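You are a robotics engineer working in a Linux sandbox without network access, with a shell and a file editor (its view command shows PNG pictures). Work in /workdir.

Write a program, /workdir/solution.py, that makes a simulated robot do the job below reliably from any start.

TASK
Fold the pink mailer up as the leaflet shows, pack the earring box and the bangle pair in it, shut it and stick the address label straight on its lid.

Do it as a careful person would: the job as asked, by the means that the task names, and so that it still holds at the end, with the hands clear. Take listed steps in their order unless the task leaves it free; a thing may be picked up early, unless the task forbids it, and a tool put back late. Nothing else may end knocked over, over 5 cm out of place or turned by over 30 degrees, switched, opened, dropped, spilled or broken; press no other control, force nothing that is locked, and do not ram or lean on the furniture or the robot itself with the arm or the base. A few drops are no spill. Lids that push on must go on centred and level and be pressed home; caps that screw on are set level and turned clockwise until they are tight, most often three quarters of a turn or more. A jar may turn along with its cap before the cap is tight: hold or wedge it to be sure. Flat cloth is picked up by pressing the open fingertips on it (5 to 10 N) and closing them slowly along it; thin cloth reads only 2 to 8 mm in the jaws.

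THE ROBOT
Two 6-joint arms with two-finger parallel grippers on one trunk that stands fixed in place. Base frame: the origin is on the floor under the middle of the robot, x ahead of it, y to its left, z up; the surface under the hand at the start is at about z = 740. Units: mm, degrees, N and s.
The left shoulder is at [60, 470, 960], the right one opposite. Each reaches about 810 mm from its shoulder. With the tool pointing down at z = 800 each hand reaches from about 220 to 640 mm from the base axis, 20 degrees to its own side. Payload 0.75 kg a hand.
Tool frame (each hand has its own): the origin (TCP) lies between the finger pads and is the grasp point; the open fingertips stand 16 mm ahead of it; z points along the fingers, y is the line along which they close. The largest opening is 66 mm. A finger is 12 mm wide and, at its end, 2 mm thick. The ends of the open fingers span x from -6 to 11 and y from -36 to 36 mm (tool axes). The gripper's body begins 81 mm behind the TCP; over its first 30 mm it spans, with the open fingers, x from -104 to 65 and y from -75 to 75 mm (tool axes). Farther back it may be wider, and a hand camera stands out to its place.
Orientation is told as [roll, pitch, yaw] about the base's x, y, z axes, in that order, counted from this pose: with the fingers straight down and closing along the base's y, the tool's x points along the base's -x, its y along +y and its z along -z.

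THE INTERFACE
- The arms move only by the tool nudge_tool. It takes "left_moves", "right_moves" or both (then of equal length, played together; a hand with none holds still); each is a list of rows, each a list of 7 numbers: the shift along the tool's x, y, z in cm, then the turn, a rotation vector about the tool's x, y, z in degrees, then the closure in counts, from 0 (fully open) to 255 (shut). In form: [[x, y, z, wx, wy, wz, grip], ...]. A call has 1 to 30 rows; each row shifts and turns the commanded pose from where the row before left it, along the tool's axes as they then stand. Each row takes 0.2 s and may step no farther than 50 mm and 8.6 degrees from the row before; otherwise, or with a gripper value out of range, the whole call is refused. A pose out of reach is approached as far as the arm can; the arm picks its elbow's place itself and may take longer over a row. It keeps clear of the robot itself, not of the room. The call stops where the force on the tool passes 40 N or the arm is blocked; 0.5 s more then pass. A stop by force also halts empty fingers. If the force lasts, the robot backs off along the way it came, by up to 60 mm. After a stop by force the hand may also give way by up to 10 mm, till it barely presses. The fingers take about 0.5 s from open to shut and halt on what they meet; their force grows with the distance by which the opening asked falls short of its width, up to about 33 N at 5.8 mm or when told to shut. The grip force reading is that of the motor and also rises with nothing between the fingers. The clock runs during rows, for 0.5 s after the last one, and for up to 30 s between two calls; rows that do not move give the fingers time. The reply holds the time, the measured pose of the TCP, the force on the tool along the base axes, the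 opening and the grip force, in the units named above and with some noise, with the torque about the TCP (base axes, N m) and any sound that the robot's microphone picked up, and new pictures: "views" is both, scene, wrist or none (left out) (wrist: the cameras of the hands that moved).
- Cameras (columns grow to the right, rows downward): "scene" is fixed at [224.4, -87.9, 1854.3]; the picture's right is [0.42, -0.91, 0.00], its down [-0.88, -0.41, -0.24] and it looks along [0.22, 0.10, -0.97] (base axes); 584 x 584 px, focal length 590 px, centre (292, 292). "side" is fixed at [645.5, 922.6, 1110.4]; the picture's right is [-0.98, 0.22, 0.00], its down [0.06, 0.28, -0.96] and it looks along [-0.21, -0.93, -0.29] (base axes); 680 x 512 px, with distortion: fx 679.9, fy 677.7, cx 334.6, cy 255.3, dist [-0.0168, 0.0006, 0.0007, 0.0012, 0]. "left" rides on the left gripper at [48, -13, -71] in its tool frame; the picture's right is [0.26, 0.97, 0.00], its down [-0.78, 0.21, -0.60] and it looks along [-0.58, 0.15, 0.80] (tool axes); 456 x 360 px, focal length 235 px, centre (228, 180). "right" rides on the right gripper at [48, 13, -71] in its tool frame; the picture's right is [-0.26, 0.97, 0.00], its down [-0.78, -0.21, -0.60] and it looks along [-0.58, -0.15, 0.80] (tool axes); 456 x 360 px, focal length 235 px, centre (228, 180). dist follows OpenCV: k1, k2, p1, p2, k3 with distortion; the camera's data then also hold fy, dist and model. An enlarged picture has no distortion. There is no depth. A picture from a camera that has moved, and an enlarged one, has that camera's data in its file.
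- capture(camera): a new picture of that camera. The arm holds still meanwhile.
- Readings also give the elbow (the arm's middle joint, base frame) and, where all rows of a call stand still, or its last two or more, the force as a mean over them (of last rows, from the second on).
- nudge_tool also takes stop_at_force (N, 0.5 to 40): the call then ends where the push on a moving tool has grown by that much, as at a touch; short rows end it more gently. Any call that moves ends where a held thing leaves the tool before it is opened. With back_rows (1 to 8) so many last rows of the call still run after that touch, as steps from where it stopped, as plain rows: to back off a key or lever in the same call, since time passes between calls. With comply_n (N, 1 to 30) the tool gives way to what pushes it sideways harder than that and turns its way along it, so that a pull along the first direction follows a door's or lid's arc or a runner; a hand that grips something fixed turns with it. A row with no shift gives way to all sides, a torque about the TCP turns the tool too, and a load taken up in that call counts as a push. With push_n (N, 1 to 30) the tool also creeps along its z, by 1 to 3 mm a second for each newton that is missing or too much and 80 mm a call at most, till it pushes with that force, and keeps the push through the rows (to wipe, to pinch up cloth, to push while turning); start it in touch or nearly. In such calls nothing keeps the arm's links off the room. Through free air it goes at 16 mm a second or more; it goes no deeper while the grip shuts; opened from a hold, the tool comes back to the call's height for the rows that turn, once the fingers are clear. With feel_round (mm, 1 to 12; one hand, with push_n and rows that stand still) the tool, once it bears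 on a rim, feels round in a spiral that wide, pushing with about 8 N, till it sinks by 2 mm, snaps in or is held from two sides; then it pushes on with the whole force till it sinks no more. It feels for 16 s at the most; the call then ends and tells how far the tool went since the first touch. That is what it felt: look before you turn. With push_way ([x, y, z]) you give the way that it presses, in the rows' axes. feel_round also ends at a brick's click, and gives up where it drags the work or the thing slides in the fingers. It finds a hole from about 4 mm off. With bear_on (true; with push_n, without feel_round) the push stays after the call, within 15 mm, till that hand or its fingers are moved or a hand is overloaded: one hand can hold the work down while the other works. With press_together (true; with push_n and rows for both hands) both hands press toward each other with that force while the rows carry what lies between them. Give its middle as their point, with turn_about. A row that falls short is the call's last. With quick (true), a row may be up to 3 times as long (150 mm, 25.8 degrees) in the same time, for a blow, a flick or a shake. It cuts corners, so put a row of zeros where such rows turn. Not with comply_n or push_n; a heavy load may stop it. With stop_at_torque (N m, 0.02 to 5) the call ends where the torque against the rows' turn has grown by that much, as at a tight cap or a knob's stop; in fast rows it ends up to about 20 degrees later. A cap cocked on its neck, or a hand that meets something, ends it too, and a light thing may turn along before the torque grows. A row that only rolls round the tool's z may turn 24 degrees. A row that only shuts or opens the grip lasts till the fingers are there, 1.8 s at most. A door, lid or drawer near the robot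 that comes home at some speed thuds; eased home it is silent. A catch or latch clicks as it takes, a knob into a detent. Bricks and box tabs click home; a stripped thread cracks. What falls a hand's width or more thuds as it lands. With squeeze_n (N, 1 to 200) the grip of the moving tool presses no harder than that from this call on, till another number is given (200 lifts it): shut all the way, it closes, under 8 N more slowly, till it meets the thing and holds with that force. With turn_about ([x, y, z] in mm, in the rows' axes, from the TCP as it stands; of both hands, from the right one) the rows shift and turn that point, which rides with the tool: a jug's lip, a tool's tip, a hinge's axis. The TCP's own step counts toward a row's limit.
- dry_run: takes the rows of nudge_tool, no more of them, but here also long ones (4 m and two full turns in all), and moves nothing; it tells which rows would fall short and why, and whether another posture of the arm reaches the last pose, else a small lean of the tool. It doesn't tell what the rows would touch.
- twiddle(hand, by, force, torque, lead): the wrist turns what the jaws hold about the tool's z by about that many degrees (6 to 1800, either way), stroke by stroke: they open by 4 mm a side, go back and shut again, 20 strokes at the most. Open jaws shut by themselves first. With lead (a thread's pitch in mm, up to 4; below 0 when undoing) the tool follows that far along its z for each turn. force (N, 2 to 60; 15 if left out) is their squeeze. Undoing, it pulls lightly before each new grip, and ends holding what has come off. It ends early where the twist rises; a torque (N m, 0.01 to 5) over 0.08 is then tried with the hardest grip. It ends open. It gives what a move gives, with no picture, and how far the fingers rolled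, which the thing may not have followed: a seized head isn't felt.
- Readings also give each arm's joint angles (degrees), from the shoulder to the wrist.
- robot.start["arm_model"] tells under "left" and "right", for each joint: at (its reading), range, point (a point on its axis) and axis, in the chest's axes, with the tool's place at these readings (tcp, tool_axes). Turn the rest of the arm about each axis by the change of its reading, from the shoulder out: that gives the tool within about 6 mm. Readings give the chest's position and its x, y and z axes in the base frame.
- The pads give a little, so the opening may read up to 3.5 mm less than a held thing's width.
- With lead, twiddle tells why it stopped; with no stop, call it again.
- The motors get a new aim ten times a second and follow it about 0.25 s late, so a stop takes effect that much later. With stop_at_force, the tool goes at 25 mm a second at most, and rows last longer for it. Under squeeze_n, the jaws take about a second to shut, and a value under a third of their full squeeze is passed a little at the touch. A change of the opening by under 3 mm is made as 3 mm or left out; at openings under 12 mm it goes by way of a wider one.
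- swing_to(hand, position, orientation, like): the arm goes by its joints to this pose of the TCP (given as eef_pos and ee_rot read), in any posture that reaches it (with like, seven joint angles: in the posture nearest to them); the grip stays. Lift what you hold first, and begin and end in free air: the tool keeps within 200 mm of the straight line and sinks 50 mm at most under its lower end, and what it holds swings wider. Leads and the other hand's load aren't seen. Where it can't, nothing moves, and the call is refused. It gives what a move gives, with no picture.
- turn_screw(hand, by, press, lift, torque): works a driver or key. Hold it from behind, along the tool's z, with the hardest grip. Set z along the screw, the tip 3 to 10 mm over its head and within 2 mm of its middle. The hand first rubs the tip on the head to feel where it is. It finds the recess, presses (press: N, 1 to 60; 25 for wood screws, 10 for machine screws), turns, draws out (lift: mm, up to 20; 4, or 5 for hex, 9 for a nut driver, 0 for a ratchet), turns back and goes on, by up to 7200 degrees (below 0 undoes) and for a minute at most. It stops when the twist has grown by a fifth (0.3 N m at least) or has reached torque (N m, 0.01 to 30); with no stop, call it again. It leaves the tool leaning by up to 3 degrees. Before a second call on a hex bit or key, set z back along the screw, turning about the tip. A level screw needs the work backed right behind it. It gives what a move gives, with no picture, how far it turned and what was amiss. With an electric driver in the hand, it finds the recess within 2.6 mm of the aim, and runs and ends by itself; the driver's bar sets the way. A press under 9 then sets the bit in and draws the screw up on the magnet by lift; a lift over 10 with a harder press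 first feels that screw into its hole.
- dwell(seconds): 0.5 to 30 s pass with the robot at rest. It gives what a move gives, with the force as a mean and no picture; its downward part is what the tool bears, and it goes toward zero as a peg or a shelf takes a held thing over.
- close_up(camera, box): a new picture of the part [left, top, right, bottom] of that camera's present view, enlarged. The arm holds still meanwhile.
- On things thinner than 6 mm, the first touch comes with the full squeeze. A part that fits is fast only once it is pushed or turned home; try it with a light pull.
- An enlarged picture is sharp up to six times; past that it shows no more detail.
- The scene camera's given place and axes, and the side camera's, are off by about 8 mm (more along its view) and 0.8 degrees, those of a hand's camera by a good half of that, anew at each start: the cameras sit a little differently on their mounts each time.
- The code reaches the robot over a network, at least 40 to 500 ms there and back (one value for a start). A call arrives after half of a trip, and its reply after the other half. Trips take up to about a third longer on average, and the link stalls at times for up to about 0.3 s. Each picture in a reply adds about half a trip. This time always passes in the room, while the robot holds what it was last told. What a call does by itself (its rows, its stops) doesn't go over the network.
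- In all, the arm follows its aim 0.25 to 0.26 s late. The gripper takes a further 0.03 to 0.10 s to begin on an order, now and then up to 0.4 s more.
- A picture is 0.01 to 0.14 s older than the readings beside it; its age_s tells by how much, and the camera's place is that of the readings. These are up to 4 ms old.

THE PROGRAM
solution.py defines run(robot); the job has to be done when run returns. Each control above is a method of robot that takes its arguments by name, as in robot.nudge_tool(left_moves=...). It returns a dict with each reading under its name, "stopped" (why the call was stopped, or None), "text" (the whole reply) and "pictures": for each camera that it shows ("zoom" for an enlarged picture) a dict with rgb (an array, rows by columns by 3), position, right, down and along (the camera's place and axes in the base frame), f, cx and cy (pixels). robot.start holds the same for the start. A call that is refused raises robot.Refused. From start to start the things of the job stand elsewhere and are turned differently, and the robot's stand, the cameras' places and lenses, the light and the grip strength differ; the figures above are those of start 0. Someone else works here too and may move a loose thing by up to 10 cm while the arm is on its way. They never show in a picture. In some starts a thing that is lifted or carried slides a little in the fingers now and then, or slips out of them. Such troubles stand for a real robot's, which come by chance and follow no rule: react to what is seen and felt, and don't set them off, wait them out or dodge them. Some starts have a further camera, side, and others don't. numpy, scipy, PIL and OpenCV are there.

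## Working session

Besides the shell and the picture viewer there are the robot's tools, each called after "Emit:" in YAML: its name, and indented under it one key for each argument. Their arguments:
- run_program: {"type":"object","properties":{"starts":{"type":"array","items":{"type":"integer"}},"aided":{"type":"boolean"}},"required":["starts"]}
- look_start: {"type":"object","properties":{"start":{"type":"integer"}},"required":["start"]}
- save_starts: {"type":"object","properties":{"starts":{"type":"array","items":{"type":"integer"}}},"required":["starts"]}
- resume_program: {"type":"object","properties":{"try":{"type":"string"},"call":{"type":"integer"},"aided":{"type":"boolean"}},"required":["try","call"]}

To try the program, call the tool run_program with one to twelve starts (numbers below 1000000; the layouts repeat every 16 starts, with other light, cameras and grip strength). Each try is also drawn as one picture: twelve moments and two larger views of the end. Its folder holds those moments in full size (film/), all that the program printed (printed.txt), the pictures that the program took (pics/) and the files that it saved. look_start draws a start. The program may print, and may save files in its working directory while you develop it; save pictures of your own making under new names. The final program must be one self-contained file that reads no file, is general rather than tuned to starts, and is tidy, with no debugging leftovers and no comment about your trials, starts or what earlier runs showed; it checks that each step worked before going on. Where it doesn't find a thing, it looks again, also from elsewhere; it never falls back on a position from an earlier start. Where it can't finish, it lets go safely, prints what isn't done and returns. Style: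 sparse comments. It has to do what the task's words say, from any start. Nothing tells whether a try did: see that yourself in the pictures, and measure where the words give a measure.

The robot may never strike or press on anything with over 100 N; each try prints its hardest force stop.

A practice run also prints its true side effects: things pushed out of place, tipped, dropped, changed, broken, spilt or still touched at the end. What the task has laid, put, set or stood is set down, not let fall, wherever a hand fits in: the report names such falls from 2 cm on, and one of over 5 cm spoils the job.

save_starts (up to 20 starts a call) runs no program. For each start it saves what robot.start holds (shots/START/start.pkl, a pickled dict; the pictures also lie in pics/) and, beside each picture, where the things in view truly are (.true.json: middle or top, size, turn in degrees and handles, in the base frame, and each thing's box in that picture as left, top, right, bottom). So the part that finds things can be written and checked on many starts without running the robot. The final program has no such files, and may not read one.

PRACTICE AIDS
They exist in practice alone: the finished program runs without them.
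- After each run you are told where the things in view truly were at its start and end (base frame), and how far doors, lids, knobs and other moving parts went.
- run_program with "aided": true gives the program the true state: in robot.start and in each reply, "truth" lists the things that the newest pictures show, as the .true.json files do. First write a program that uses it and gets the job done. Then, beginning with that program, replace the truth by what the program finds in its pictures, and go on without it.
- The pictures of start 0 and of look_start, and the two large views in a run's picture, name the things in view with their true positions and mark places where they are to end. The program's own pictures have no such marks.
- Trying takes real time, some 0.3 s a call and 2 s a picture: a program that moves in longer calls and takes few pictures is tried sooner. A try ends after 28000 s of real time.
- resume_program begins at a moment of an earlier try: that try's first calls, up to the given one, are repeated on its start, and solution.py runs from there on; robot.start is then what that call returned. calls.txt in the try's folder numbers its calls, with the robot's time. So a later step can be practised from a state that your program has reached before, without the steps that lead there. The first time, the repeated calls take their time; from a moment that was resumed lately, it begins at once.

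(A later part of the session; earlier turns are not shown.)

```bash
cd /workdir; ls -R runs/002_start0; cat runs/002_start0/calls.txt; head -c 3000 runs/002_start0/printed.txt
```

```text
runs/002_start0:
calls.txt
film
film.png
pics
printed.txt
solution.py

runs/002_start0/film:
00_0s.png
01_0s.png
02_4s.png
03_4s.png
04_4s.png
05_4s.png
06_10s.png
07_10s.png
08_10s.png
09_10s.png
10_11s.png
11_11s.png

runs/002_start0/pics:
000_left.json
000_left.png
000_right.json
000_right.png
000_scene.json
000_scene.png
000_side.json
000_side.png
003_scene.json
003_scene.png
004_zoom.json
004_zoom.png
005_zoom.json
005_zoom.png
006_zoom.json
006_zoom.png
007_zoom.json
007_zoom.png
008_zoom.json
008_zoom.png
009_zoom.json
009_zoom.png
010_zoom.json
010_zoom.png
011_zoom.json
011_zoom.png
012_side.json
012_side.png
013_zoom.json
013_zoom.png
015_zoom.json
015_zoom.png
016_zoom.json
016_zoom.png
1 1.9 s swing_to
2 3.8 s swing_to
3 4.2 s capture
4 4.7 s close_up
5 5.3 s close_up
6 5.8 s close_up
7 6.3 s close_up
8 6.9 s close_up
9 7.4 s close_up
10 8.0 s close_up
11 8.5 s close_up
12 9.1 s capture
13 9.6 s close_up
14 10.1 s close_up
15 10.7 s close_up
['stopped', 'text', 't', 'left_eef_pos', 'left_ee_rot', 'left_contact_force', 'left_ft_torque', 'left_width', 'left_grip_force', 'left_joint angles', 'left_elbow', 'right_eef_pos', 'right_ee_rot', 'right_contact_force', 'right_ft_torque', 'right_width', 'right_grip_force', 'right_joint angles', 'right_elbow', 'chest position', 'chest axes', 'truth', 'pictures', 'arm_model']
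['Refused', '__class__', '__delattr__', '__dict__', '__dir__', '__doc__', '__eq__', '__firstlineno__', '__format__', '__ge__', '__getattr__', '__getattribute__', '__getstate__', '__gt__', '__hash__', '__init__', '__init_subclass__', '__le__', '__lt__', '__module__', '__ne__', '__new__', '__reduce__', '__reduce_ex__', '__repr__', '__setattr__', '__sizeof__', '__static_attributes__', '__str__', '__subclasshook__', '__weakref__', '_answer', '_n', 'start']
t: 1.9
left_eef_pos: [372.7, 282.0, 1059.8]
left_ee_rot: [0.4, 1.0, -0.2]
left_contact_force: [-0.8, 0.6, -0.8]
left_ft_torque: [-0.04, -0.04, -0.01]
left_width: 66.0
left_grip_force: 0.1
left_joint angles: [30.9, 1.8, 0.0, 87.9, 0.2, 91.4, 30.7]
left_elbow: [119.0, 435.1, 1257.9]
right_eef_pos: [330.8, -418.4, 995.3]
right_ee_rot: [-0.1, 1.1, -0.1]
right_contact_force: [1.9, 1.1, 0.8]
right_ft_torque: [0.02, 0.0, -0.01]
right_width: 66.0
right_grip_force: 0.0
right_joint angles: [10.7, -13.5, 0.0, 117.1, 0.1, 77.5, 10.7]
right_elbow: [47.9, -472.0, 1266.0]
chest position: [-0.1, -0.2, 960.1]
chest axes: [[1.0, -0.0001, 0.0], [0.0001, 1.0, 0.0], [0.0, 0.0, 1.0]]
t: 3.8
left_eef_pos: [329.9, 518.4, 995.1]
left_ee_rot: [-0.4, 1.3, -0.1]
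left_contact_force: [1.7, 0.5, 1.6]
left_ft_torque: [-0.01, 0.04, 0.03]
left_width: 66.0
left_grip_force: 0.0
left_joint angles: [-10.3, -13.6, 0.0, 117.3, 0.1, 77.7, -10.4]
left_elbow: [48.0, 467.9, 1266.0]
right_eef_pos: [329.8, -418.7, 995.1]
right_ee_rot: [-0.1, 1.1, 0.0]
right_contact_force: [2.8, 0.9, 0.8]
right_ft_torque: [0.0, 0.01, -0.05]
right_width: 66.0
right_grip_force: 0.1
right_joint angles: [10.7, -13.7, 0.0, 117.3, 0.1, 77.5, 10.7]
right_elbow: [47.2, -472.0, 1266.0]
chest position: [-0.1, -0.2, 960.1]
chest axes: [[1.0, 0.0001, 0.0], [-0.0001, 1.0, 0.0], [0.0, 0.0, 1.0]]
[{"name": "pink mailer", "centre": [354.0, 76.0, 741.0], "size": [166.0, 103.0, 3.0], "yaw": -108.0, "tilt": 0, "foot_top_z": [740.0, 743.0]}, {"name": "earring box", "centre": [540.0, 393.0, 760.0], "size": [50.0, 50.0, 19.0], "yaw": 6.0, "tilt": 0, "foot_top_z": [751.0, 770.0]}, {"name": "pink mailer inside", "top": [357.0, 74.0, 743.0], "size": [122.0, 76.0], "yaw": -108.0}, {"name": "bangle pair", "centre": [540.0, 288.0, 761.0], "size": [63.0, 63.0, 21.0], "yaw": 0.0, "tilt": 0, "foot_top_z": [751.0, 772.0]}, {"name": "address label", "centre": [378.0, -346.0, 815.0], "size": [50.0, 70.0, 0.0], "yaw": -68.0, "tilt": 0, "foot_top_z": [815.0, 816.0]}, {"name": "label feeder", "centre": [422.0, -328.0, 777.0], "size": [120.0, 118.0, 75.0], "yaw": -68.0, "tilt": 0, "foot_top_z": [740.0, 815.0]}, {"name": "order b
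```

View /workdir/runs/002_start0/film.png

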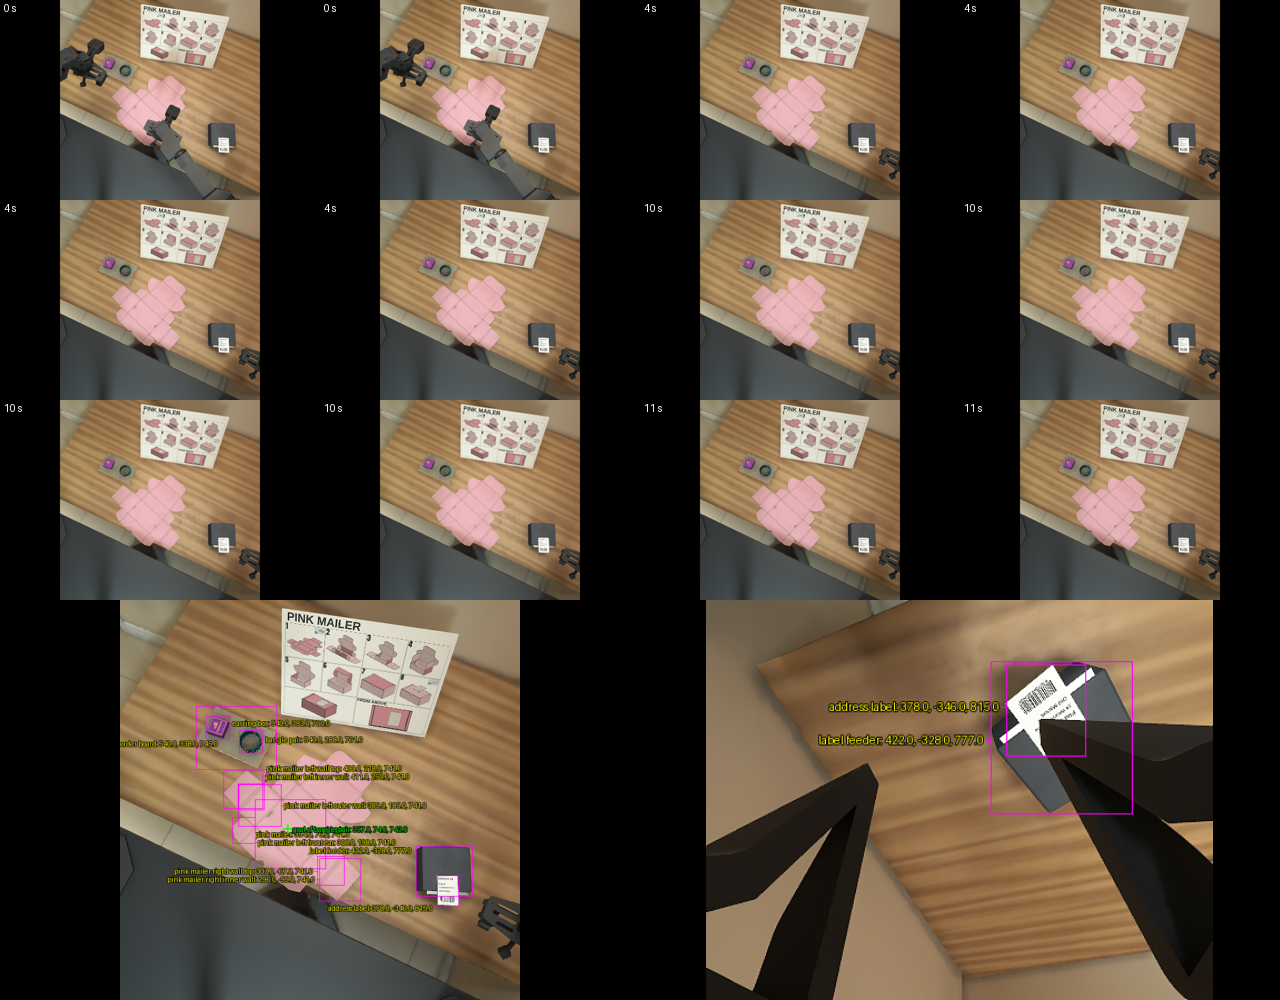

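```bash
cd /workdir; cat > mont.py <<'E'
import sys
from PIL import Image, ImageDraw
def mont(files,out,cols=3,size=None,label=True):
    ims=[Image.open(f).convert('RGB') for f in files]
    if size: ims=[i.resize((int(i.width*size/max(i.size)),int(i.height*size/max(i.size))),Image.LANCZOS) for i in ims]
    w=max(i.width for i in ims);h=max(i.height for i in ims)
    rows=(len(ims)+cols-1)//cols
    W=Image.new('RGB',(w*min(cols,len(ims)),h*rows))
    for k,i in enumerate(ims):
        W.paste(i,(w*(k%cols),h*(k//cols)))
        if label:
            d=ImageDraw.Draw(W); t=files[k].split('/')[-1][:-4]
            d.rectangle([w*(k%cols),h*(k//cols),w*(k%cols)+6*len(t)+4,h*(k//cols)+12],fill=(0,0,0))
            d.text((w*(k%cols)+2,h*(k//cols)),t,fill=(255,255,0))
    W.save(out)
if __name__=='__main__':
    mont(sys.argv[4:],sys.argv[1],int(sys.argv[2]),int(sys.argv[3]) or None)
E
P=runs/002_start0/pics; python3 mont.py a.png 2 800 $P/005_zoom.png $P/006_zoom.png $P/007_zoom.png $P/008_zoom.png;  python3 mont.py b.png 3 0 $P/009_zoom.png $P/010_zoom.png $P/011_zoom.png $P/013_zoom.png $P/015_zoom.png $P/016_zoom.png
```

```text
(no output)
```

View /workdir/a.png

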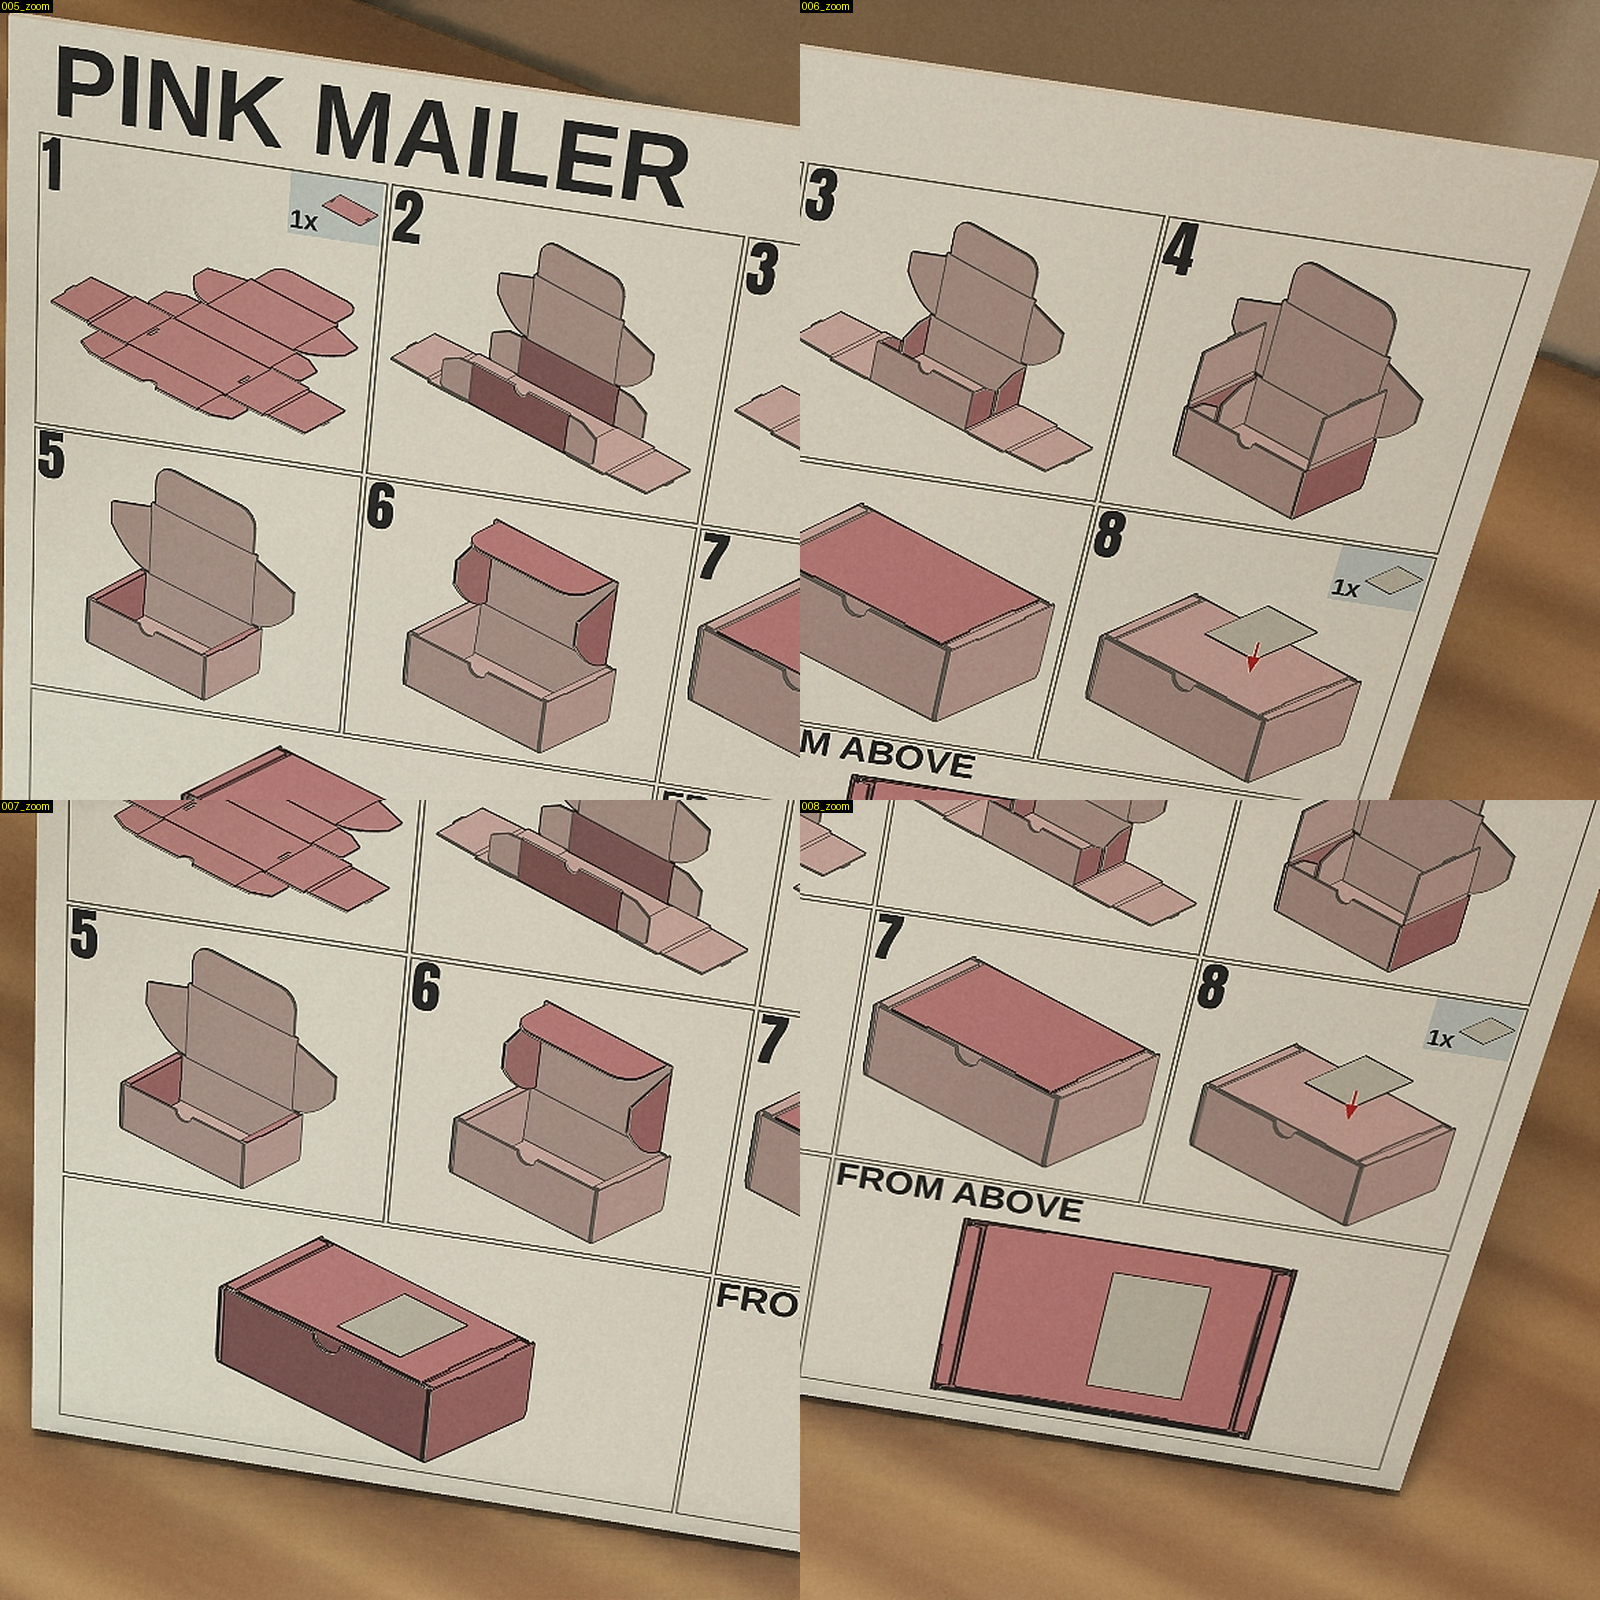

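View /workdir/b.png

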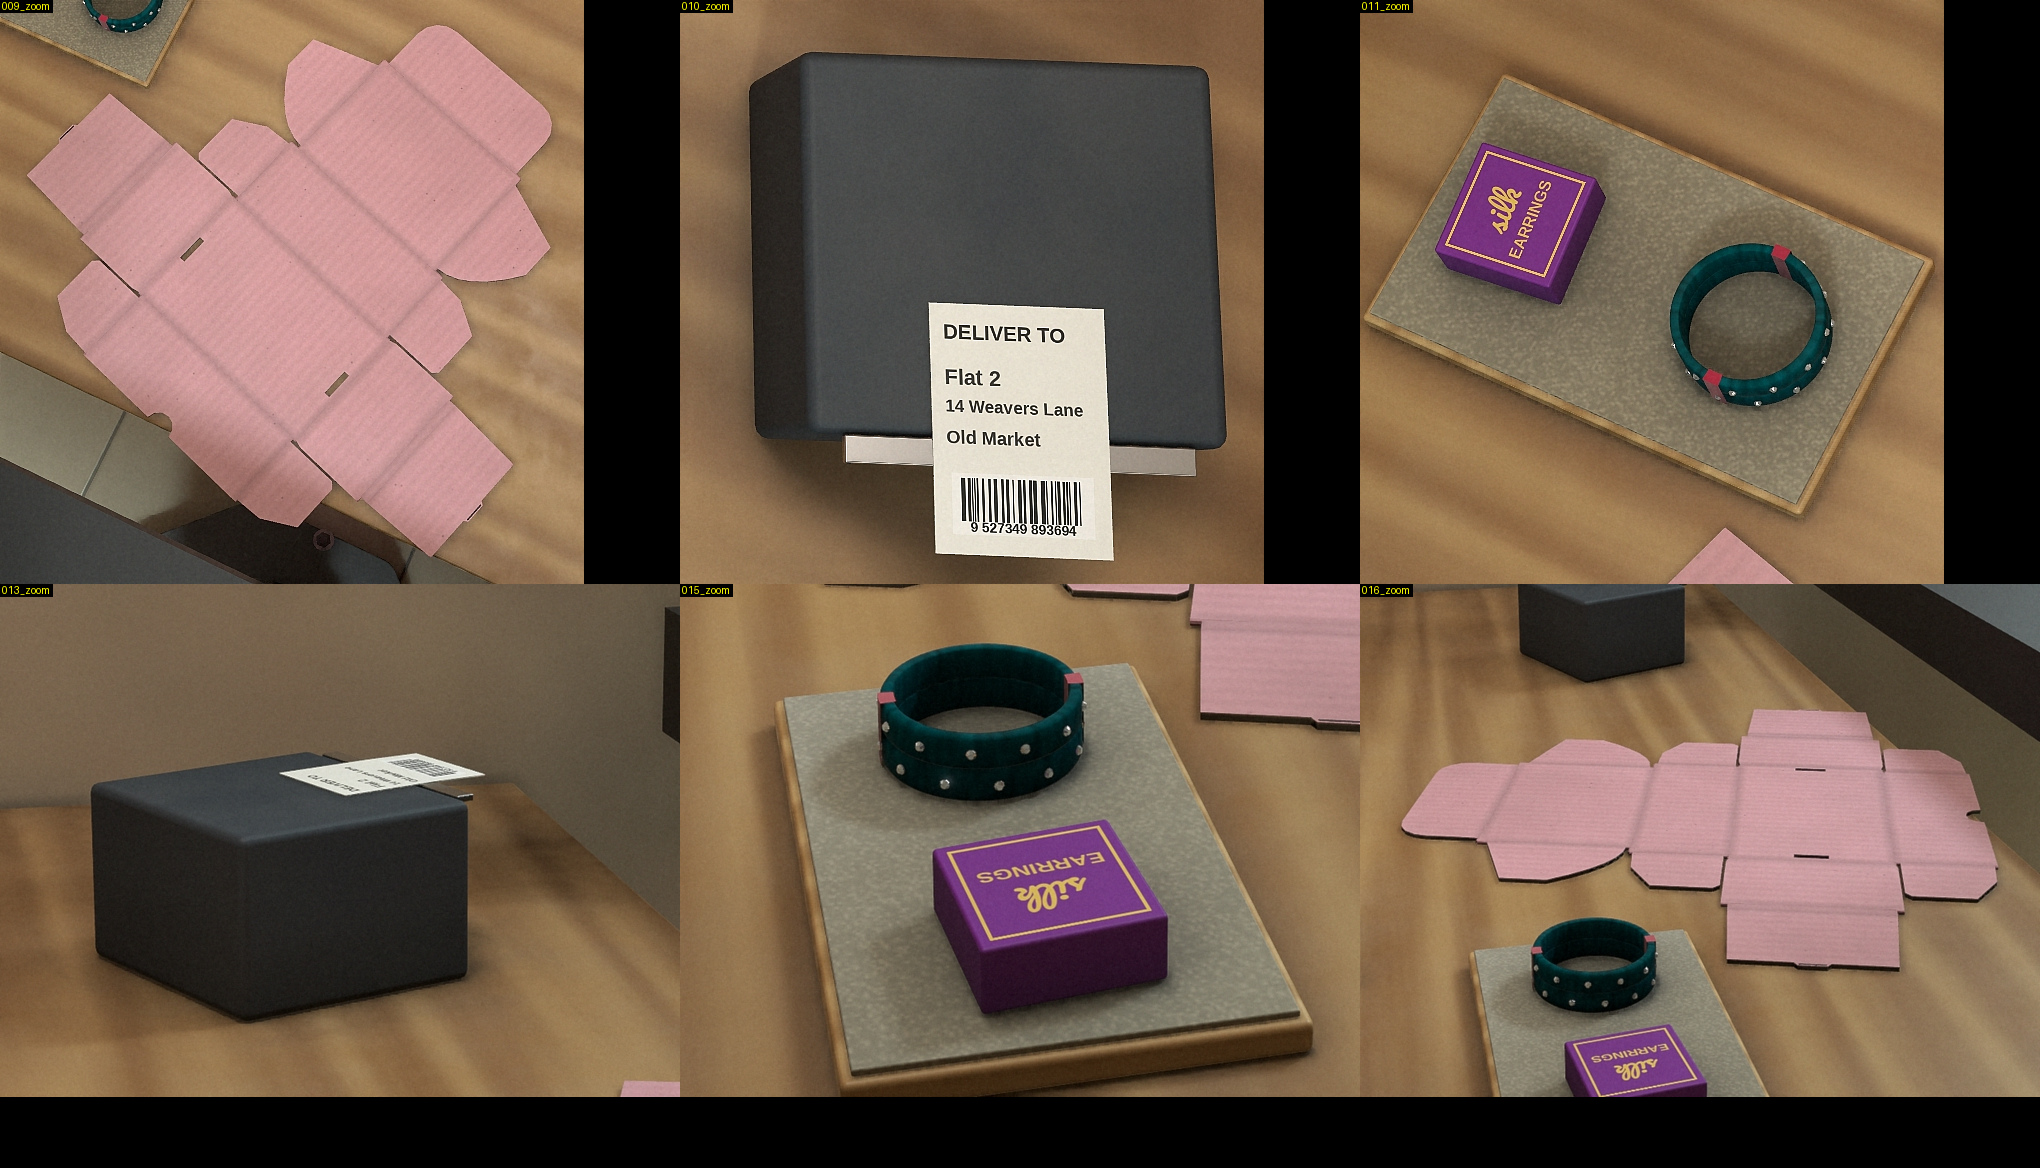

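```bash
cd /workdir; cat > geo.py <<'E'
import json,glob,pickle,numpy as np,collections
acc=collections.defaultdict(list)
for s in range(16):
    th={}
    for f in glob.glob(f'shots/{s}/pics/*.true.json'):
        for t in json.load(open(f))['things']: th[t['name']]=t
    m=th['pink mailer']; a=np.radians(m['yaw']); c=np.array(m['centre'][:2])
    R=np.array([[np.cos(a),np.sin(a)],[-np.sin(a),np.cos(a)]])
    for n,t in th.items():
        if n.startswith('pink mailer '):
            for k in ['centre','pivot','top']:
                if k in t: acc[n,k].append(R@(np.array(t[k][:2])-c))
            if 'handles' in t: acc[n,'h'].append(R@(np.array(t['handles'][0][:2])-c))
    print(s,[ (n,t['centre'],t['size'],t['yaw']) for n,t in th.items() if not n.startswith('pink') and n not in ('earring box','bangle pair','address label')], [k for k in pickle.load(open(f'shots/{s}/start.pkl','rb'))['pictures']])
for k in sorted(acc): print(k,len(acc[k]),np.mean(acc[k],0).round(1),np.std(acc[k],0).round(1))
for s in range(16):
    d=pickle.load(open(f'shots/{s}/start.pkl','rb'))
    p=d['pictures']
    print(s,p['scene']['position'],np.round(p['scene']['along'],2),p['scene']['f'],p['scene']['rgb'].shape,p['left']['f'],p['left']['rgb'].shape,p['right']['f'], d['chest position'],d['left_eef_pos'],d['right_eef_pos'], p['side']['position'] if 'side' in p else None)
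E
python3 geo.py
```

```text
0 [] ['scene', 'right', 'left', 'side']
1 [('order board', [326.0, 406.0, 745.0], [120.0, 200.0, 11.0], -36.0)] ['scene', 'right', 'left', 'side']
2 [('order board', [463.0, 369.0, 745.0], [120.0, 200.0, 11.0], 132.0)] ['scene', 'right', 'left', 'side']
3 [('order board', [540.0, 351.0, 745.0], [120.0, 200.0, 11.0], -55.0)] ['scene', 'right', 'left', 'side']
4 [] ['scene', 'right', 'left', 'side']
5 [] ['scene', 'right', 'left', 'side']
6 [] ['scene', 'right', 'left', 'side']
7 [] ['scene', 'right', 'left', 'side']
8 [] ['scene', 'right', 'left', 'side']
9 [('order board', [421.0, 367.0, 745.0], [120.0, 200.0, 11.0], -38.0)] ['scene', 'right', 'left', 'side']
10 [('order board', [408.0, 320.0, 745.0], [120.0, 200.0, 11.0], 112.0)] ['scene', 'right', 'left', 'side']
11 [] ['scene', 'right', 'left', 'side']
12 [('order board', [444.0, 275.0, 745.0], [120.0, 200.0, 11.0], 94.0)] ['scene', 'right', 'left', 'side']
13 [('order board', [399.0, 383.0, 745.0], [120.0, 200.0, 11.0], -133.0)] ['scene', 'right', 'left', 'side']
14 [] ['scene', 'right', 'left', 'side']
15 [('order board', [431.0, 205.0, 745.0], [120.0, 200.0, 11.0], -121.0)] ['scene', 'right', 'left', 'side']
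('pink mailer back wall', 'centre') 14 [ 0.1 83.2] [0.6 0.3]
('pink mailer back wall', 'pivot') 14 [ 0.  51.5] [0.4 0.5]
('pink mailer front wall', 'centre') 11 [  0.2 -82.6] [0.6 0.5]
('pink mailer front wall', 'pivot') 11 [  0.2 -51.4] [0.6 0.3]
('pink mailer inside', 'top') 16 [0.1 4.1] [0.4 0.3]
('pink mailer left back ear', 'centre') 14 [-102.2   81.7] [0.6 0.7]
('pink mailer left back ear', 'h') 14 [-119.4   77.7] [0.4 0.8]
('pink mailer left back ear', 'pivot') 14 [-79.7  84. ] [0.4 0.6]
('pink mailer left front ear', 'centre') 7 [-102.4  -81.7] [0.6 0.8]
('pink mailer left front ear', 'h') 7 [-119.3  -77.9] [0.4 0.7]
('pink mailer left front ear', 'pivot') 7 [-79.6 -83.9] [0.6 0.7]
('pink mailer left inner wall', 'centre') 9 [-1.837e+02  1.000e-01] [0.5 1. ]
('pink mailer left inner wall', 'h') 9 [-2.071e+02  1.000e-01] [0.5 1.1]
('pink mailer left inner wall', 'pivot') 9 [-1.53e+02 -1.00e-01] [0.3 0.9]
('pink mailer left lid wing', 'centre') 10 [-94.5 164.5] [1.  0.6]
('pink mailer left lid wing', 'h') 10 [-117.7  174.3] [0.8 0.7]
('pink mailer left lid wing', 'pivot') 10 [-71.7 162.9] [0.9 0.6]
('pink mailer left outer wall', 'centre') 11 [-1.149e+02  1.000e-01] [0.5 0.8]
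('pink mailer left outer wall', 'pivot') 11 [-83.2   0.1] [0.4 0.6]
('pink mailer left wall top', 'centre') 10 [-1.496e+02  1.000e-01] [0.4 0.8]
('pink mailer left wall top', 'pivot') 10 [-1.461e+02  1.000e-01] [0.5 0.9]
('pink mailer lid', 'centre') 10 [  0.  164.4] [1.  0.4]
('pink mailer lid', 'pivot') 10 [1.000e-01 1.146e+02] [0.8 0.4]
('pink mailer right back ear', 'centre') 13 [102.6  81.6] [0.5 0.8]
('pink mailer right back ear', 'h') 13 [119.5  77.8] [0.6 0.8]
('pink mailer right back ear', 'pivot') 13 [79.9 83.7] [0.6 0.5]
('pink mailer right front ear', 'centre') 10 [102.9 -81.5] [0.6 0.6]
('pink mailer right front ear', 'h') 10 [119.8 -77.7] [0.6 0.7]
('pink mailer right front ear', 'pivot') 10 [ 80.2 -83.8] [0.6 0.6]
('pink mailer right inner wall', 'centre') 7 [184.    0.4] [0.4 1.1]
('pink mailer right inner wall', 'h') 7 [207.3   0.5] [0.3 1.1]
('pink mailer right inner wall', 'pivot') 7 [153.4   0.3] [0.2 0.7]
('pink mailer right lid wing', 'centre') 9 [ 95.1 164.5] [1.  0.5]
('pink mailer right lid wing', 'h') 9 [118.2 174.1] [1.2 0.8]
('pink mailer right lid wing', 'pivot') 9 [ 72.3 162.9] [1.  0.4]
('pink mailer right outer wall', 'centre') 16 [115.2   0. ] [0.4 0.6]
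('pink mailer right outer wall', 'pivot') 16 [83.5  0. ] [0.5 0.5]
('pink mailer right wall top', 'centre') 13 [150.    0.2] [0.5 0.9]
('pink mailer right wall top', 'pivot') 13 [1.462e+02 1.000e-01] [0.2 0.9]
('pink mailer tuck flap', 'centre') 4 [  0.4 242.2] [1.5 0.2]
('pink mailer tuck flap', 'h') 4 [  0.6 262.5] [1.5 0.5]
('pink mailer tuck flap', 'pivot') 4 [  0.5 214.4] [1.3 0.3]
0 [ 224.4  -87.9 1854.3] [ 0.22  0.1  -0.97] 589.6 (584, 584, 3) 234.9 (360, 456, 3) 234.9 [-0.1, -0.2, 960.1] [372.9, 282.4, 1059.7] [282.1, -55.9, 947.7] [ 645.5  922.6 1110.4]
1 [  42.5  -32.5 1784.9] [ 0.32  0.13 -0.94] 426.4 (584, 584, 3) 234.9 (360, 456, 3) 234.9 [-0.1, 0.2, 960.1] [389.4, 340.8, 1049.0] [349.9, -31.0, 998.9] [ 220.   914.3 1236.2]
2 [  93.5   96.8 1824. ] [ 0.33 -0.11 -0.94] 560.6 (584, 584, 3) 234.9 (360, 456, 3) 234.9 [0.1, -0.1, 960.0] [445.8, 365.6, 1010.5] [284.2, -47.4, 1060.5] [ 291.9  969.5 1064.3]
3 [  95.9  169.7 2086.8] [ 0.28 -0.09 -0.96] 705.4 (584, 584, 3) 234.9 (360, 456, 3) 234.9 [-0.0, -0.1, 960.0] [352.4, 223.9, 971.6] [283.7, -51.0, 1054.0] [ 339.9  853.8 1190.1]
4 [ 540.   159.2 1774.2] [-0.31 -0.18 -0.93] 530.7 (584, 584, 3) 234.9 (360, 456, 3) 234.9 [-0.0, 0.0, 959.8] [271.7, 102.0, 1065.4] [332.0, -119.1, 1015.3] [  61.3 -205.4 1773.9]
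5 [ -50.8  374.8 2098.3] [ 0.29 -0.24 -0.92] 733.6 (584, 584, 3) 234.9 (360, 456, 3) 234.9 [-0.1, -0.1, 960.0] [373.1, 334.4, 1063.4] [350.2, -8.2, 967.5] [ 251.5  996.8 1136.2]
6 [ 168.1 -145.8 1798.1] [ 0.14  0.17 -0.97] 549.0 (584, 584, 3) 234.9 (360, 456, 3) 234.9 [-0.1, 0.1, 959.9] [364.6, 204.7, 1038.7] [337.8, -97.5, 974.9] [ 718.7 1070.3 1353.3]
7 [  49.4 -161.  1776. ] [ 0.29  0.12 -0.95] 519.6 (584, 584, 3) 234.9 (360, 456, 3) 234.9 [-0.0, 0.0, 960.1] [326.7, 133.8, 1031.2] [337.5, -101.1, 970.3] [ 814.4  739.5 1068.2]
8 [ 220.   -24.8 1787.5] [ 0.15  0.01 -0.99] 475.8 (584, 584, 3) 234.9 (360, 456, 3) 234.9 [0.1, 0.0, 959.9] [270.5, 103.6, 1071.9] [271.7, -98.7, 1068.4] [ 133.7  760.6 1252.9]
9 [  28.2  102.6 1771.1] [ 0.33 -0.08 -0.94] 574.9 (584, 584, 3) 234.9 (360, 456, 3) 234.9 [-0.0, 0.1, 959.9] [409.9, 335.1, 984.1] [285.9, -30.6, 1072.1] [  87.3  842.  1277.4]
10 [ 237.6  -71.3 1794. ] [ 0.14  0.08 -0.99] 489.3 (584, 584, 3) 234.9 (360, 456, 3) 234.9 [-0.2, 0.2, 959.9] [365.4, 254.8, 991.0] [338.0, -99.8, 1027.2] [  -2.1  745.6 1237.9]
11 [ 147.   281.9 1779.6] [ 0.12 -0.24 -0.96] 480.2 (584, 584, 3) 234.9 (360, 456, 3) 234.9 [0.2, 0.1, 960.0] [401.8, 400.1, 1064.3] [286.5, -16.8, 947.7] [ -43.5  797.3 1268.7]
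12 [  10.3  -78.6 1743.5] [ 0.37  0.03 -0.93] 445.2 (584, 584, 3) 234.9 (360, 456, 3) 234.9 [-0.1, -0.1, 959.9] [341.9, 87.1, 984.9] [303.4, -182.2, 1066.2] [ 396.3  806.8 1114.9]
13 [-166.6  147.3 2093.3] [ 0.38 -0.11 -0.92] 637.1 (584, 584, 3) 234.9 (360, 456, 3) 234.9 [-0.1, 0.1, 960.1] [377.3, 263.4, 1028.0] [343.9, -76.4, 1000.5] [ 187.6 1245.  1335. ]
14 [ 112.3  200.8 1762.4] [ 0.21 -0.19 -0.96] 589.4 (584, 584, 3) 234.9 (360, 456, 3) 234.9 [-0.0, 0.2, 960.0] [421.3, 338.0, 1002.8] [286.6, -8.2, 946.6] [ 771.4  815.  1062. ]
15 [  38.7 -420.2 2085.2] [ 0.26  0.28 -0.92] 743.1 (584, 584, 3) 234.9 (360, 456, 3) 234.9 [-0.0, 0.0, 959.8] [336.9, 105.9, 995.6] [422.0, -252.6, 971.6] [ 113.   715.3 1158.3]
```

```bash
cd /workdir; cat > lib0.py <<'E'
import numpy as np, json, pickle, time
from scipy.spatial.transform import Rotation as Rot
np.set_printoptions(precision=1,suppress=True,linewidth=200)
R0=np.diag([-1.,1,-1])
def rpy2R(e): return Rot.from_euler('xyz',e,degrees=True).as_matrix()@R0
def R2rpy(R): return Rot.from_matrix(R@R0).as_euler('xyz',degrees=True)
def rv(v): return Rot.from_rotvec(np.asarray(v,float),degrees=True).as_matrix()
def vr(R): return Rot.from_matrix(R).as_rotvec(degrees=True)
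def unit(v): v=np.asarray(v,float); return v/np.linalg.norm(v)
def frame(z,x):
    z=unit(z); x=np.asarray(x,float); x=unit(x-z*(x@z)); return np.stack([x,np.cross(z,x),z],1)
class B:
    def __init__(s,robot):
        s.r=robot; s.last=robot.start; s.log=[]; s.cmd={}; s.grip={}
        for h in('left','right'):
            s.cmd[h]=s.pose(h); s.grip[h]=0 if s.last[h+'_width']>60 else 255
    def pose(s,h): return np.array(s.last[h+'_eef_pos']),rpy2R(s.last[h+'_ee_rot'])
    def call(s,name,tag='',**k):
        r=getattr(s.r,name)(**k)
        if 'left_eef_pos' in r: s.last=r
        s.log.append(dict(name=name,tag=tag,args=k,reply=r,cmd={h:(p.copy(),R.copy()) for h,(p,R) in s.cmd.items()}))
        return r
    def show(s,h,tag=''):
        p,R=s.pose(h); c,C=s.cmd[h]; r=s.last
        print(f"{len(s.log):3d} {tag} {h} t={r['t']} p",p,'err',p-c,'rerr',vr(R@C.T),'F',r[h+'_contact_force'],'w',r[h+'_width'],r[h+'_grip_force'],r['stopped'] or '', [l for l in r['text'].split('\n') if not l.startswith(('left_','right_','chest','t:'))] or '')
    def swing(s,h,p,R):
        s.cmd[h]=(np.array(p,float),R)
        return s.call('swing_to',hand=h,position=[float(x) for x in p],orientation=[float(x) for x in R2rpy(R)])
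    def rows(s,h,way,step=40,turn=8):
        rows=[]; p,R=s.cmd[h]
        for w in way:
            q,Q=np.array(w[0],float),w[1]
            if len(w)>2 and w[2] is not None: s.grip[h]=w[2]
            a=vr(R.T@Q); n=max(1,int(np.ceil(max(np.linalg.norm(q-p)/step,np.linalg.norm(a)/turn))))
            d=(q-p)/n
            for i in range(n):
                rows.append([float(x) for x in R.T@d/10]+[float(x) for x in a/n]+[s.grip[h]])
                R=R@rv(a/n)
            p=q; R=Q
        s.cmd[h]=(p,R)
        return rows
    def go(s,h,way,step=40,turn=8,tag='',hold=0,**k):
        rows=s.rows(h,way,step,turn)+[[0,0,0,0,0,0,s.grip[h]]]*hold
        k.setdefault('views','none')
        while rows:
            r=s.call('nudge_tool',tag=tag,**{h+'_moves':rows[:30]},**k); rows=rows[30:]
            if r['stopped']: break
        s.show(h,tag)
        return r
    def save(s): pickle.dump(s.log,open('log.pkl','wb'))
E
cat > e1.py <<'E'
def run(robot):
    b=B(robot); t0=time.time()
    try:
        b.swing('left',[330,420,1000],R0); b.show('left')
        b.swing('right',[330,-420,1000],R0); b.show('right')
        b.call('capture',camera='scene')
        for box in [[170,200,290,320],[270,200,390,320],[170,290,290,410],[270,290,390,410]]:
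            b.call('close_up',camera='scene',box=box)
        h='right'
        b.go(h,[([330,-420,1000],R0)],tag='zero')
        b.go(h,[([330,-420,1000],R0)],tag='zero')
        print(b.call('dry_run',right_moves=[[0,0,0,0,0,0,0]])['text'])
        print(b.call('dry_run',right_moves=[[0,100,0,0,0,0,0]])['text'])
        b.go(h,[([300,-50,950],R0,255)],tag='over',views='wrist')
        for d in [(1,0,0),(1,0,0),(1,0,0),(2,0,0),(2,0,0),(-2,0,0),(-2,0,0),(-2,0,0),(-2,0,0),(0,0,2),(0,0,2),(0,0,2),(0,0,2),(0,0,-2),(0,0,-2),(0,0,-2),(0,0,-2),(0,2,0),(0,2,0),(0,2,0),(0,-2,0),(0,-2,0),(0,-2,0)]:
            b.go(h,[(b.cmd[h][0]+d,R0)],tag=str(d))
        for p,e in [([330,0,900],[0,0,0]),([330,0,850],[0,0,0]),([330,-30,850],[0,0,60]),([400,-30,900],[0,0,60]),([380,0,850],[30,0,60]),([380,0,850],[30,0,0]),([380,0,850],[30,0,-30]),([380,30,900],[40,0,0]),([330,0,900],[0,0,0])]:
            b.go(h,[(p,rpy2R(e),0)],tag='look',views='wrist',hold=2)
        b.go(h,[([330,-420,1000],R0)])
        h='left'
        for p,e in [([330,50,900],[0,0,0]),([330,50,850],[0,0,0]),([330,50,850],[0,0,-60]),([400,50,900],[0,0,-60]),([380,50,850],[-30,0,-60]),([380,50,850],[-30,0,0]),([380,50,850],[-30,0,30]),([380,30,900],[-40,0,0]),([330,50,900],[0,0,0])]:
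            b.go(h,[(p,rpy2R(e),0)],tag='look',views='wrist',hold=2)
        for yaw,g in [(0,0),(0,255),(-90,0),(-90,255)]:
            b.go(h,[([330,400,900],rpy2R([0,0,yaw]),g)],tag='side',hold=2,views='wrist')
            r=b.call('capture',camera='side'); c=r['pictures']['side']
            d=np.array([330,400,960])-c['position']; u=c['cx']+c['f']*(d@c['right'])/(d@c['along']); v=c['cy']+c['f']*(d@c['down'])/(d@c['along'])
            b.call('close_up',camera='side',box=[int(u-170),max(0,int(v-140)),int(u+170),int(v+130)])
    finally:
        b.save(); print(time.time()-t0)
E
cat lib0.py e1.py > solution.py
```

```text
(no output)
```

Emit:
run_program:
  starts: [3]
  aided: true

```text
start 3: the program ran to its end; ended at 82 s after 66 calls; force stops 0; side effects: none; picture: runs/003_start3/film.png
truly, at the start (base frame, mm): pink mailer middle [362.0, 34.0, 741.0], turned -92.0 degrees; earring box middle [585.0, 383.0, 760.0], turned -49.0 degrees; pink mailer inside top [366.0, 33.0, 743.0], turned -92.0 degrees; bangle pair middle [499.0, 322.0, 761.0], turned -55.0 degrees; address label middle [447.0, -332.0, 815.0], turned -85.0 degrees; pink mailer left inner wall middle [369.0, 217.0, 741.0], turned to -0.0 degrees (shut 90.0, open 0.0); pink mailer left wall top middle [368.0, 183.0, 741.0], turned to -0.0 degrees (shut 90.0, open 0.0); pink mailer left outer wall middle [366.0, 148.0, 741.0], turned to -0.0 degrees (shut 90.0, open 0.0); pink mailer left front ear middle [284.0, 139.0, 741.0], turned to -0.0 degrees (shut 90.0, open 0.0); pink mailer left back ear middle [447.0, 133.0, 741.0], turned to 0.0 degrees (shut 90.0, open 0.0); pink mailer left lid wing middle [530.0, 122.0, 741.0], turned to 0.0 degrees (shut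 90.0, open 0.0); pink mailer front wall middle [279.0, 37.0, 741.0], turned to 0.0 degrees (shut 90.0, open 0.0); pink mailer right front ear middle [277.0, -66.0, 741.0], turned to -0.0 degrees (shut 90.0, open 0.0); pink mailer back wall middle [445.0, 30.0, 741.0], turned to -0.0 degrees (shut 90.0, open 0.0); order board middle [540.0, 351.0, 745.0], turned -55.0 degrees; pink mailer right outer wall middle [358.0, -81.0, 741.0], turned to -0.0 degrees (shut 90.0, open 0.0)
truly, at the end (base frame, mm): pink mailer middle [362.0, 34.0, 741.0], turned -92.0 degrees; earring box middle [585.0, 383.0, 760.0], turned -49.0 degrees; pink mailer inside top [366.0, 33.0, 743.0], turned -92.0 degrees; bangle pair middle [499.0, 322.0, 761.0], turned -55.0 degrees; address label middle [447.0, -332.0, 815.0], turned -85.0 degrees; pink mailer left inner wall middle [369.0, 217.0, 741.0], turned to -0.0 degrees (shut 90.0, open 0.0); order board middle [540.0, 351.0, 745.0], turned -55.0 degrees; pink mailer left wall top middle [368.0, 183.0, 741.0], turned to -0.0 degrees (shut 90.0, open 0.0); label feeder middle [494.0, -328.0, 777.0], turned -85.0 degrees; pink mailer left outer wall middle [366.0, 148.0, 741.0], turned to -0.0 degrees (shut 90.0, open 0.0); pink mailer left front ear middle [284.0, 139.0, 741.0], turned to -0.0 degrees (shut 90.0, open 0.0); pink mailer left back ear middle [447.0, 133.0, 741.0], turned to 0.0 degrees (shut 90.0, open 0.0); pink mailer right inner wall middle [355.0, -150.0, 741.0], turned to -0.0 degrees (shut 90.0, open 0.0); pink mailer left lid wing middle [530.0, 122.0, 741.0], turned to 0.0 degrees (shut 90.0, open 0.0); pink mailer right wall top middle [356.0, -116.0, 741.0], turned to -0.0 degrees (shut 90.0, open 0.0); pink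 mailer front wall middle [279.0, 37.0, 741.0], turned to 0.0 degrees (shut 90.0, open 0.0)
truly, parts that move: pink mailer left inner wall turns from 90 (shut) to 0 (open) degrees: -0 at the start, -0 to -0 on the way, -0 at the end; pink mailer left wall top turns from 90 (shut) to 0 (open) degrees: -0 at the start, -0 to -0 on the way, -0 at the end; pink mailer left outer wall turns from 90 (shut) to 0 (open) degrees: -0 at the start, -0 to -0 on the way, -0 at the end; pink mailer left front ear turns from 90 (shut) to 0 (open) degrees: -0 at the start, -0 to -0 on the way, -0 at the end; pink mailer left back ear turns from 90 (shut) to 0 (open) degrees: 0 at the start, 0 to 0 on the way, 0 at the end; pink mailer left lid wing turns from 90 (shut) to 0 (open) degrees: 0 at the start, 0 to 0 on the way, 0 at the end; pink mailer front wall turns from 90 (shut) to 0 (open) degrees: 0 at the start, 0 to 0 on the way, 0 at the end; pink mailer right front ear turns from 90 (shut) to 0 (open) degrees: -0 at the start, -0 to -0 on the way, -0 at the end
5.7 0.0  ["right joints allow a turn about the tool's z of: [160.0, -180.0]"]
 46 look left t=53.1 p [328.9  54.8 889.7] err [ -1.1   4.8 -10.3] rerr [ 1.1  0.8 -0.4] F [-3.1, 3.0, -0.6] w 65.9 0.1  ["left joints allow a turn about the tool's z of: [230.0, -110.0]"]
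 47 look left t=54.6 p [331.1  51.6 845.3] err [ 1.1  1.6 -4.7] rerr [ 0.5  0.4 -0.2] F [-0.1, -0.8, 0.8] w 65.9 0.1  ["left joints allow a turn about the tool's z of: [230.0, -110.0]"]
 48 look left t=57.3 p [330.1  52.3 843.6] err [ 0.1  2.3 -6.4] rerr [0.6 0.6 0.5] F [0.2, 0.6, 0.7] w 65.9 0.1  ["left joints allow a turn about the tool's z of: [170.0, -170.0]"]
 49 look left t=59.0 p [396.8  53.6 889.8] err [ -3.2   3.6 -10.2] rerr [1.1 1.1 0.4] F [-2.8, 3.8, 0.5] w 65.9 0.0  ["left joints allow a turn about the tool's z of: [160.0, -180.0]"]
 50 look left t=60.9 p [379.8  52.3 842.9] err [-0.2  2.3 -7.1] rerr [0.9 0.3 0.1] F [0.1, 0.6, 0.6] w 65.9 0.0  ["left joints allow a turn about the tool's z of: [150.0, -200.0]"]
 51 look left t=63.6 p [378.   55.1 832.5] err [ -2.    5.1 -17.5] rerr [ 1.3  1.3 -0.2] F [3.0, -1.3, -1.5] w 65.9 0.1  ["left joints allow a turn about the tool's z of: [190.0, -150.0]"]
 52 look left t=65.6 p [377.9  54.8 832. ] err [ -2.1   4.8 -18. ] rerr [ 1.7  1.2 -0.1] F [1.9, -2.4, -0.8] w 65.9 0.1  ["left joints allow a turn about the tool's z of: [250.0, -100.0]"]
 53 look left t=67.5 p [375.6  33.7 886.7] err [ -4.4   3.7 -13.3] rerr [1.3 1.1 0.1] F [-1.9, 1.9, 0.2] w 65.9 0.0  ["left joints allow a turn about the tool's z of: [180.0, -160.0]"]
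 54 look left t=69.6 p [327.5  55.  892.5] err [-2.5  5.  -7.5] rerr [ 1.1  1.  -0.3] F [-1.4, 3.7, -0.4] w 65.9 0.1  ["left joints allow a turn about the tool's z of: [230.0, -110.0]"]
 55 side left t=72.5 p [325.7 398.9 897. ] err [-4.3 -1.1 -3. ] rerr [0.2 1.2 0.2] F [2.7, -0.7, -0.5] w 65.9 0.1  ["left joints allow a turn about the tool's z of: [190.0, -160.0]"]
 58 side left t=74.9 p [325.3 399.1 896.8] err [-4.7 -0.9 -3.2] rerr [0.2 1.2 0.1] F [2.0, -0.7, -0.2] w 0.0 25.5  ["left joints allow a turn about the tool's z of: [190.0, -160.0]"]
 61 side left t=78.8 p [327.3 399.7 896.4] err [-2.7 -0.3 -3.6] rerr [0.1 0.8 0.2] F [-0.7, -0.9, 1.4] w 65.9 0.0  ["left joints allow a turn about the tool's z of: [100.0, -250.0]"]
 64 side left t=81.0 p [326.8 399.9 896.4] err [-3.2 -0.1 -3.6] rerr [0.1 0.9 0.2] F [0.5, -0.3, -0.2] w 0.0 23.2  ["left joints allow a turn about the tool's z of: [100.0, -250.0]"]
100.41157126426697
```

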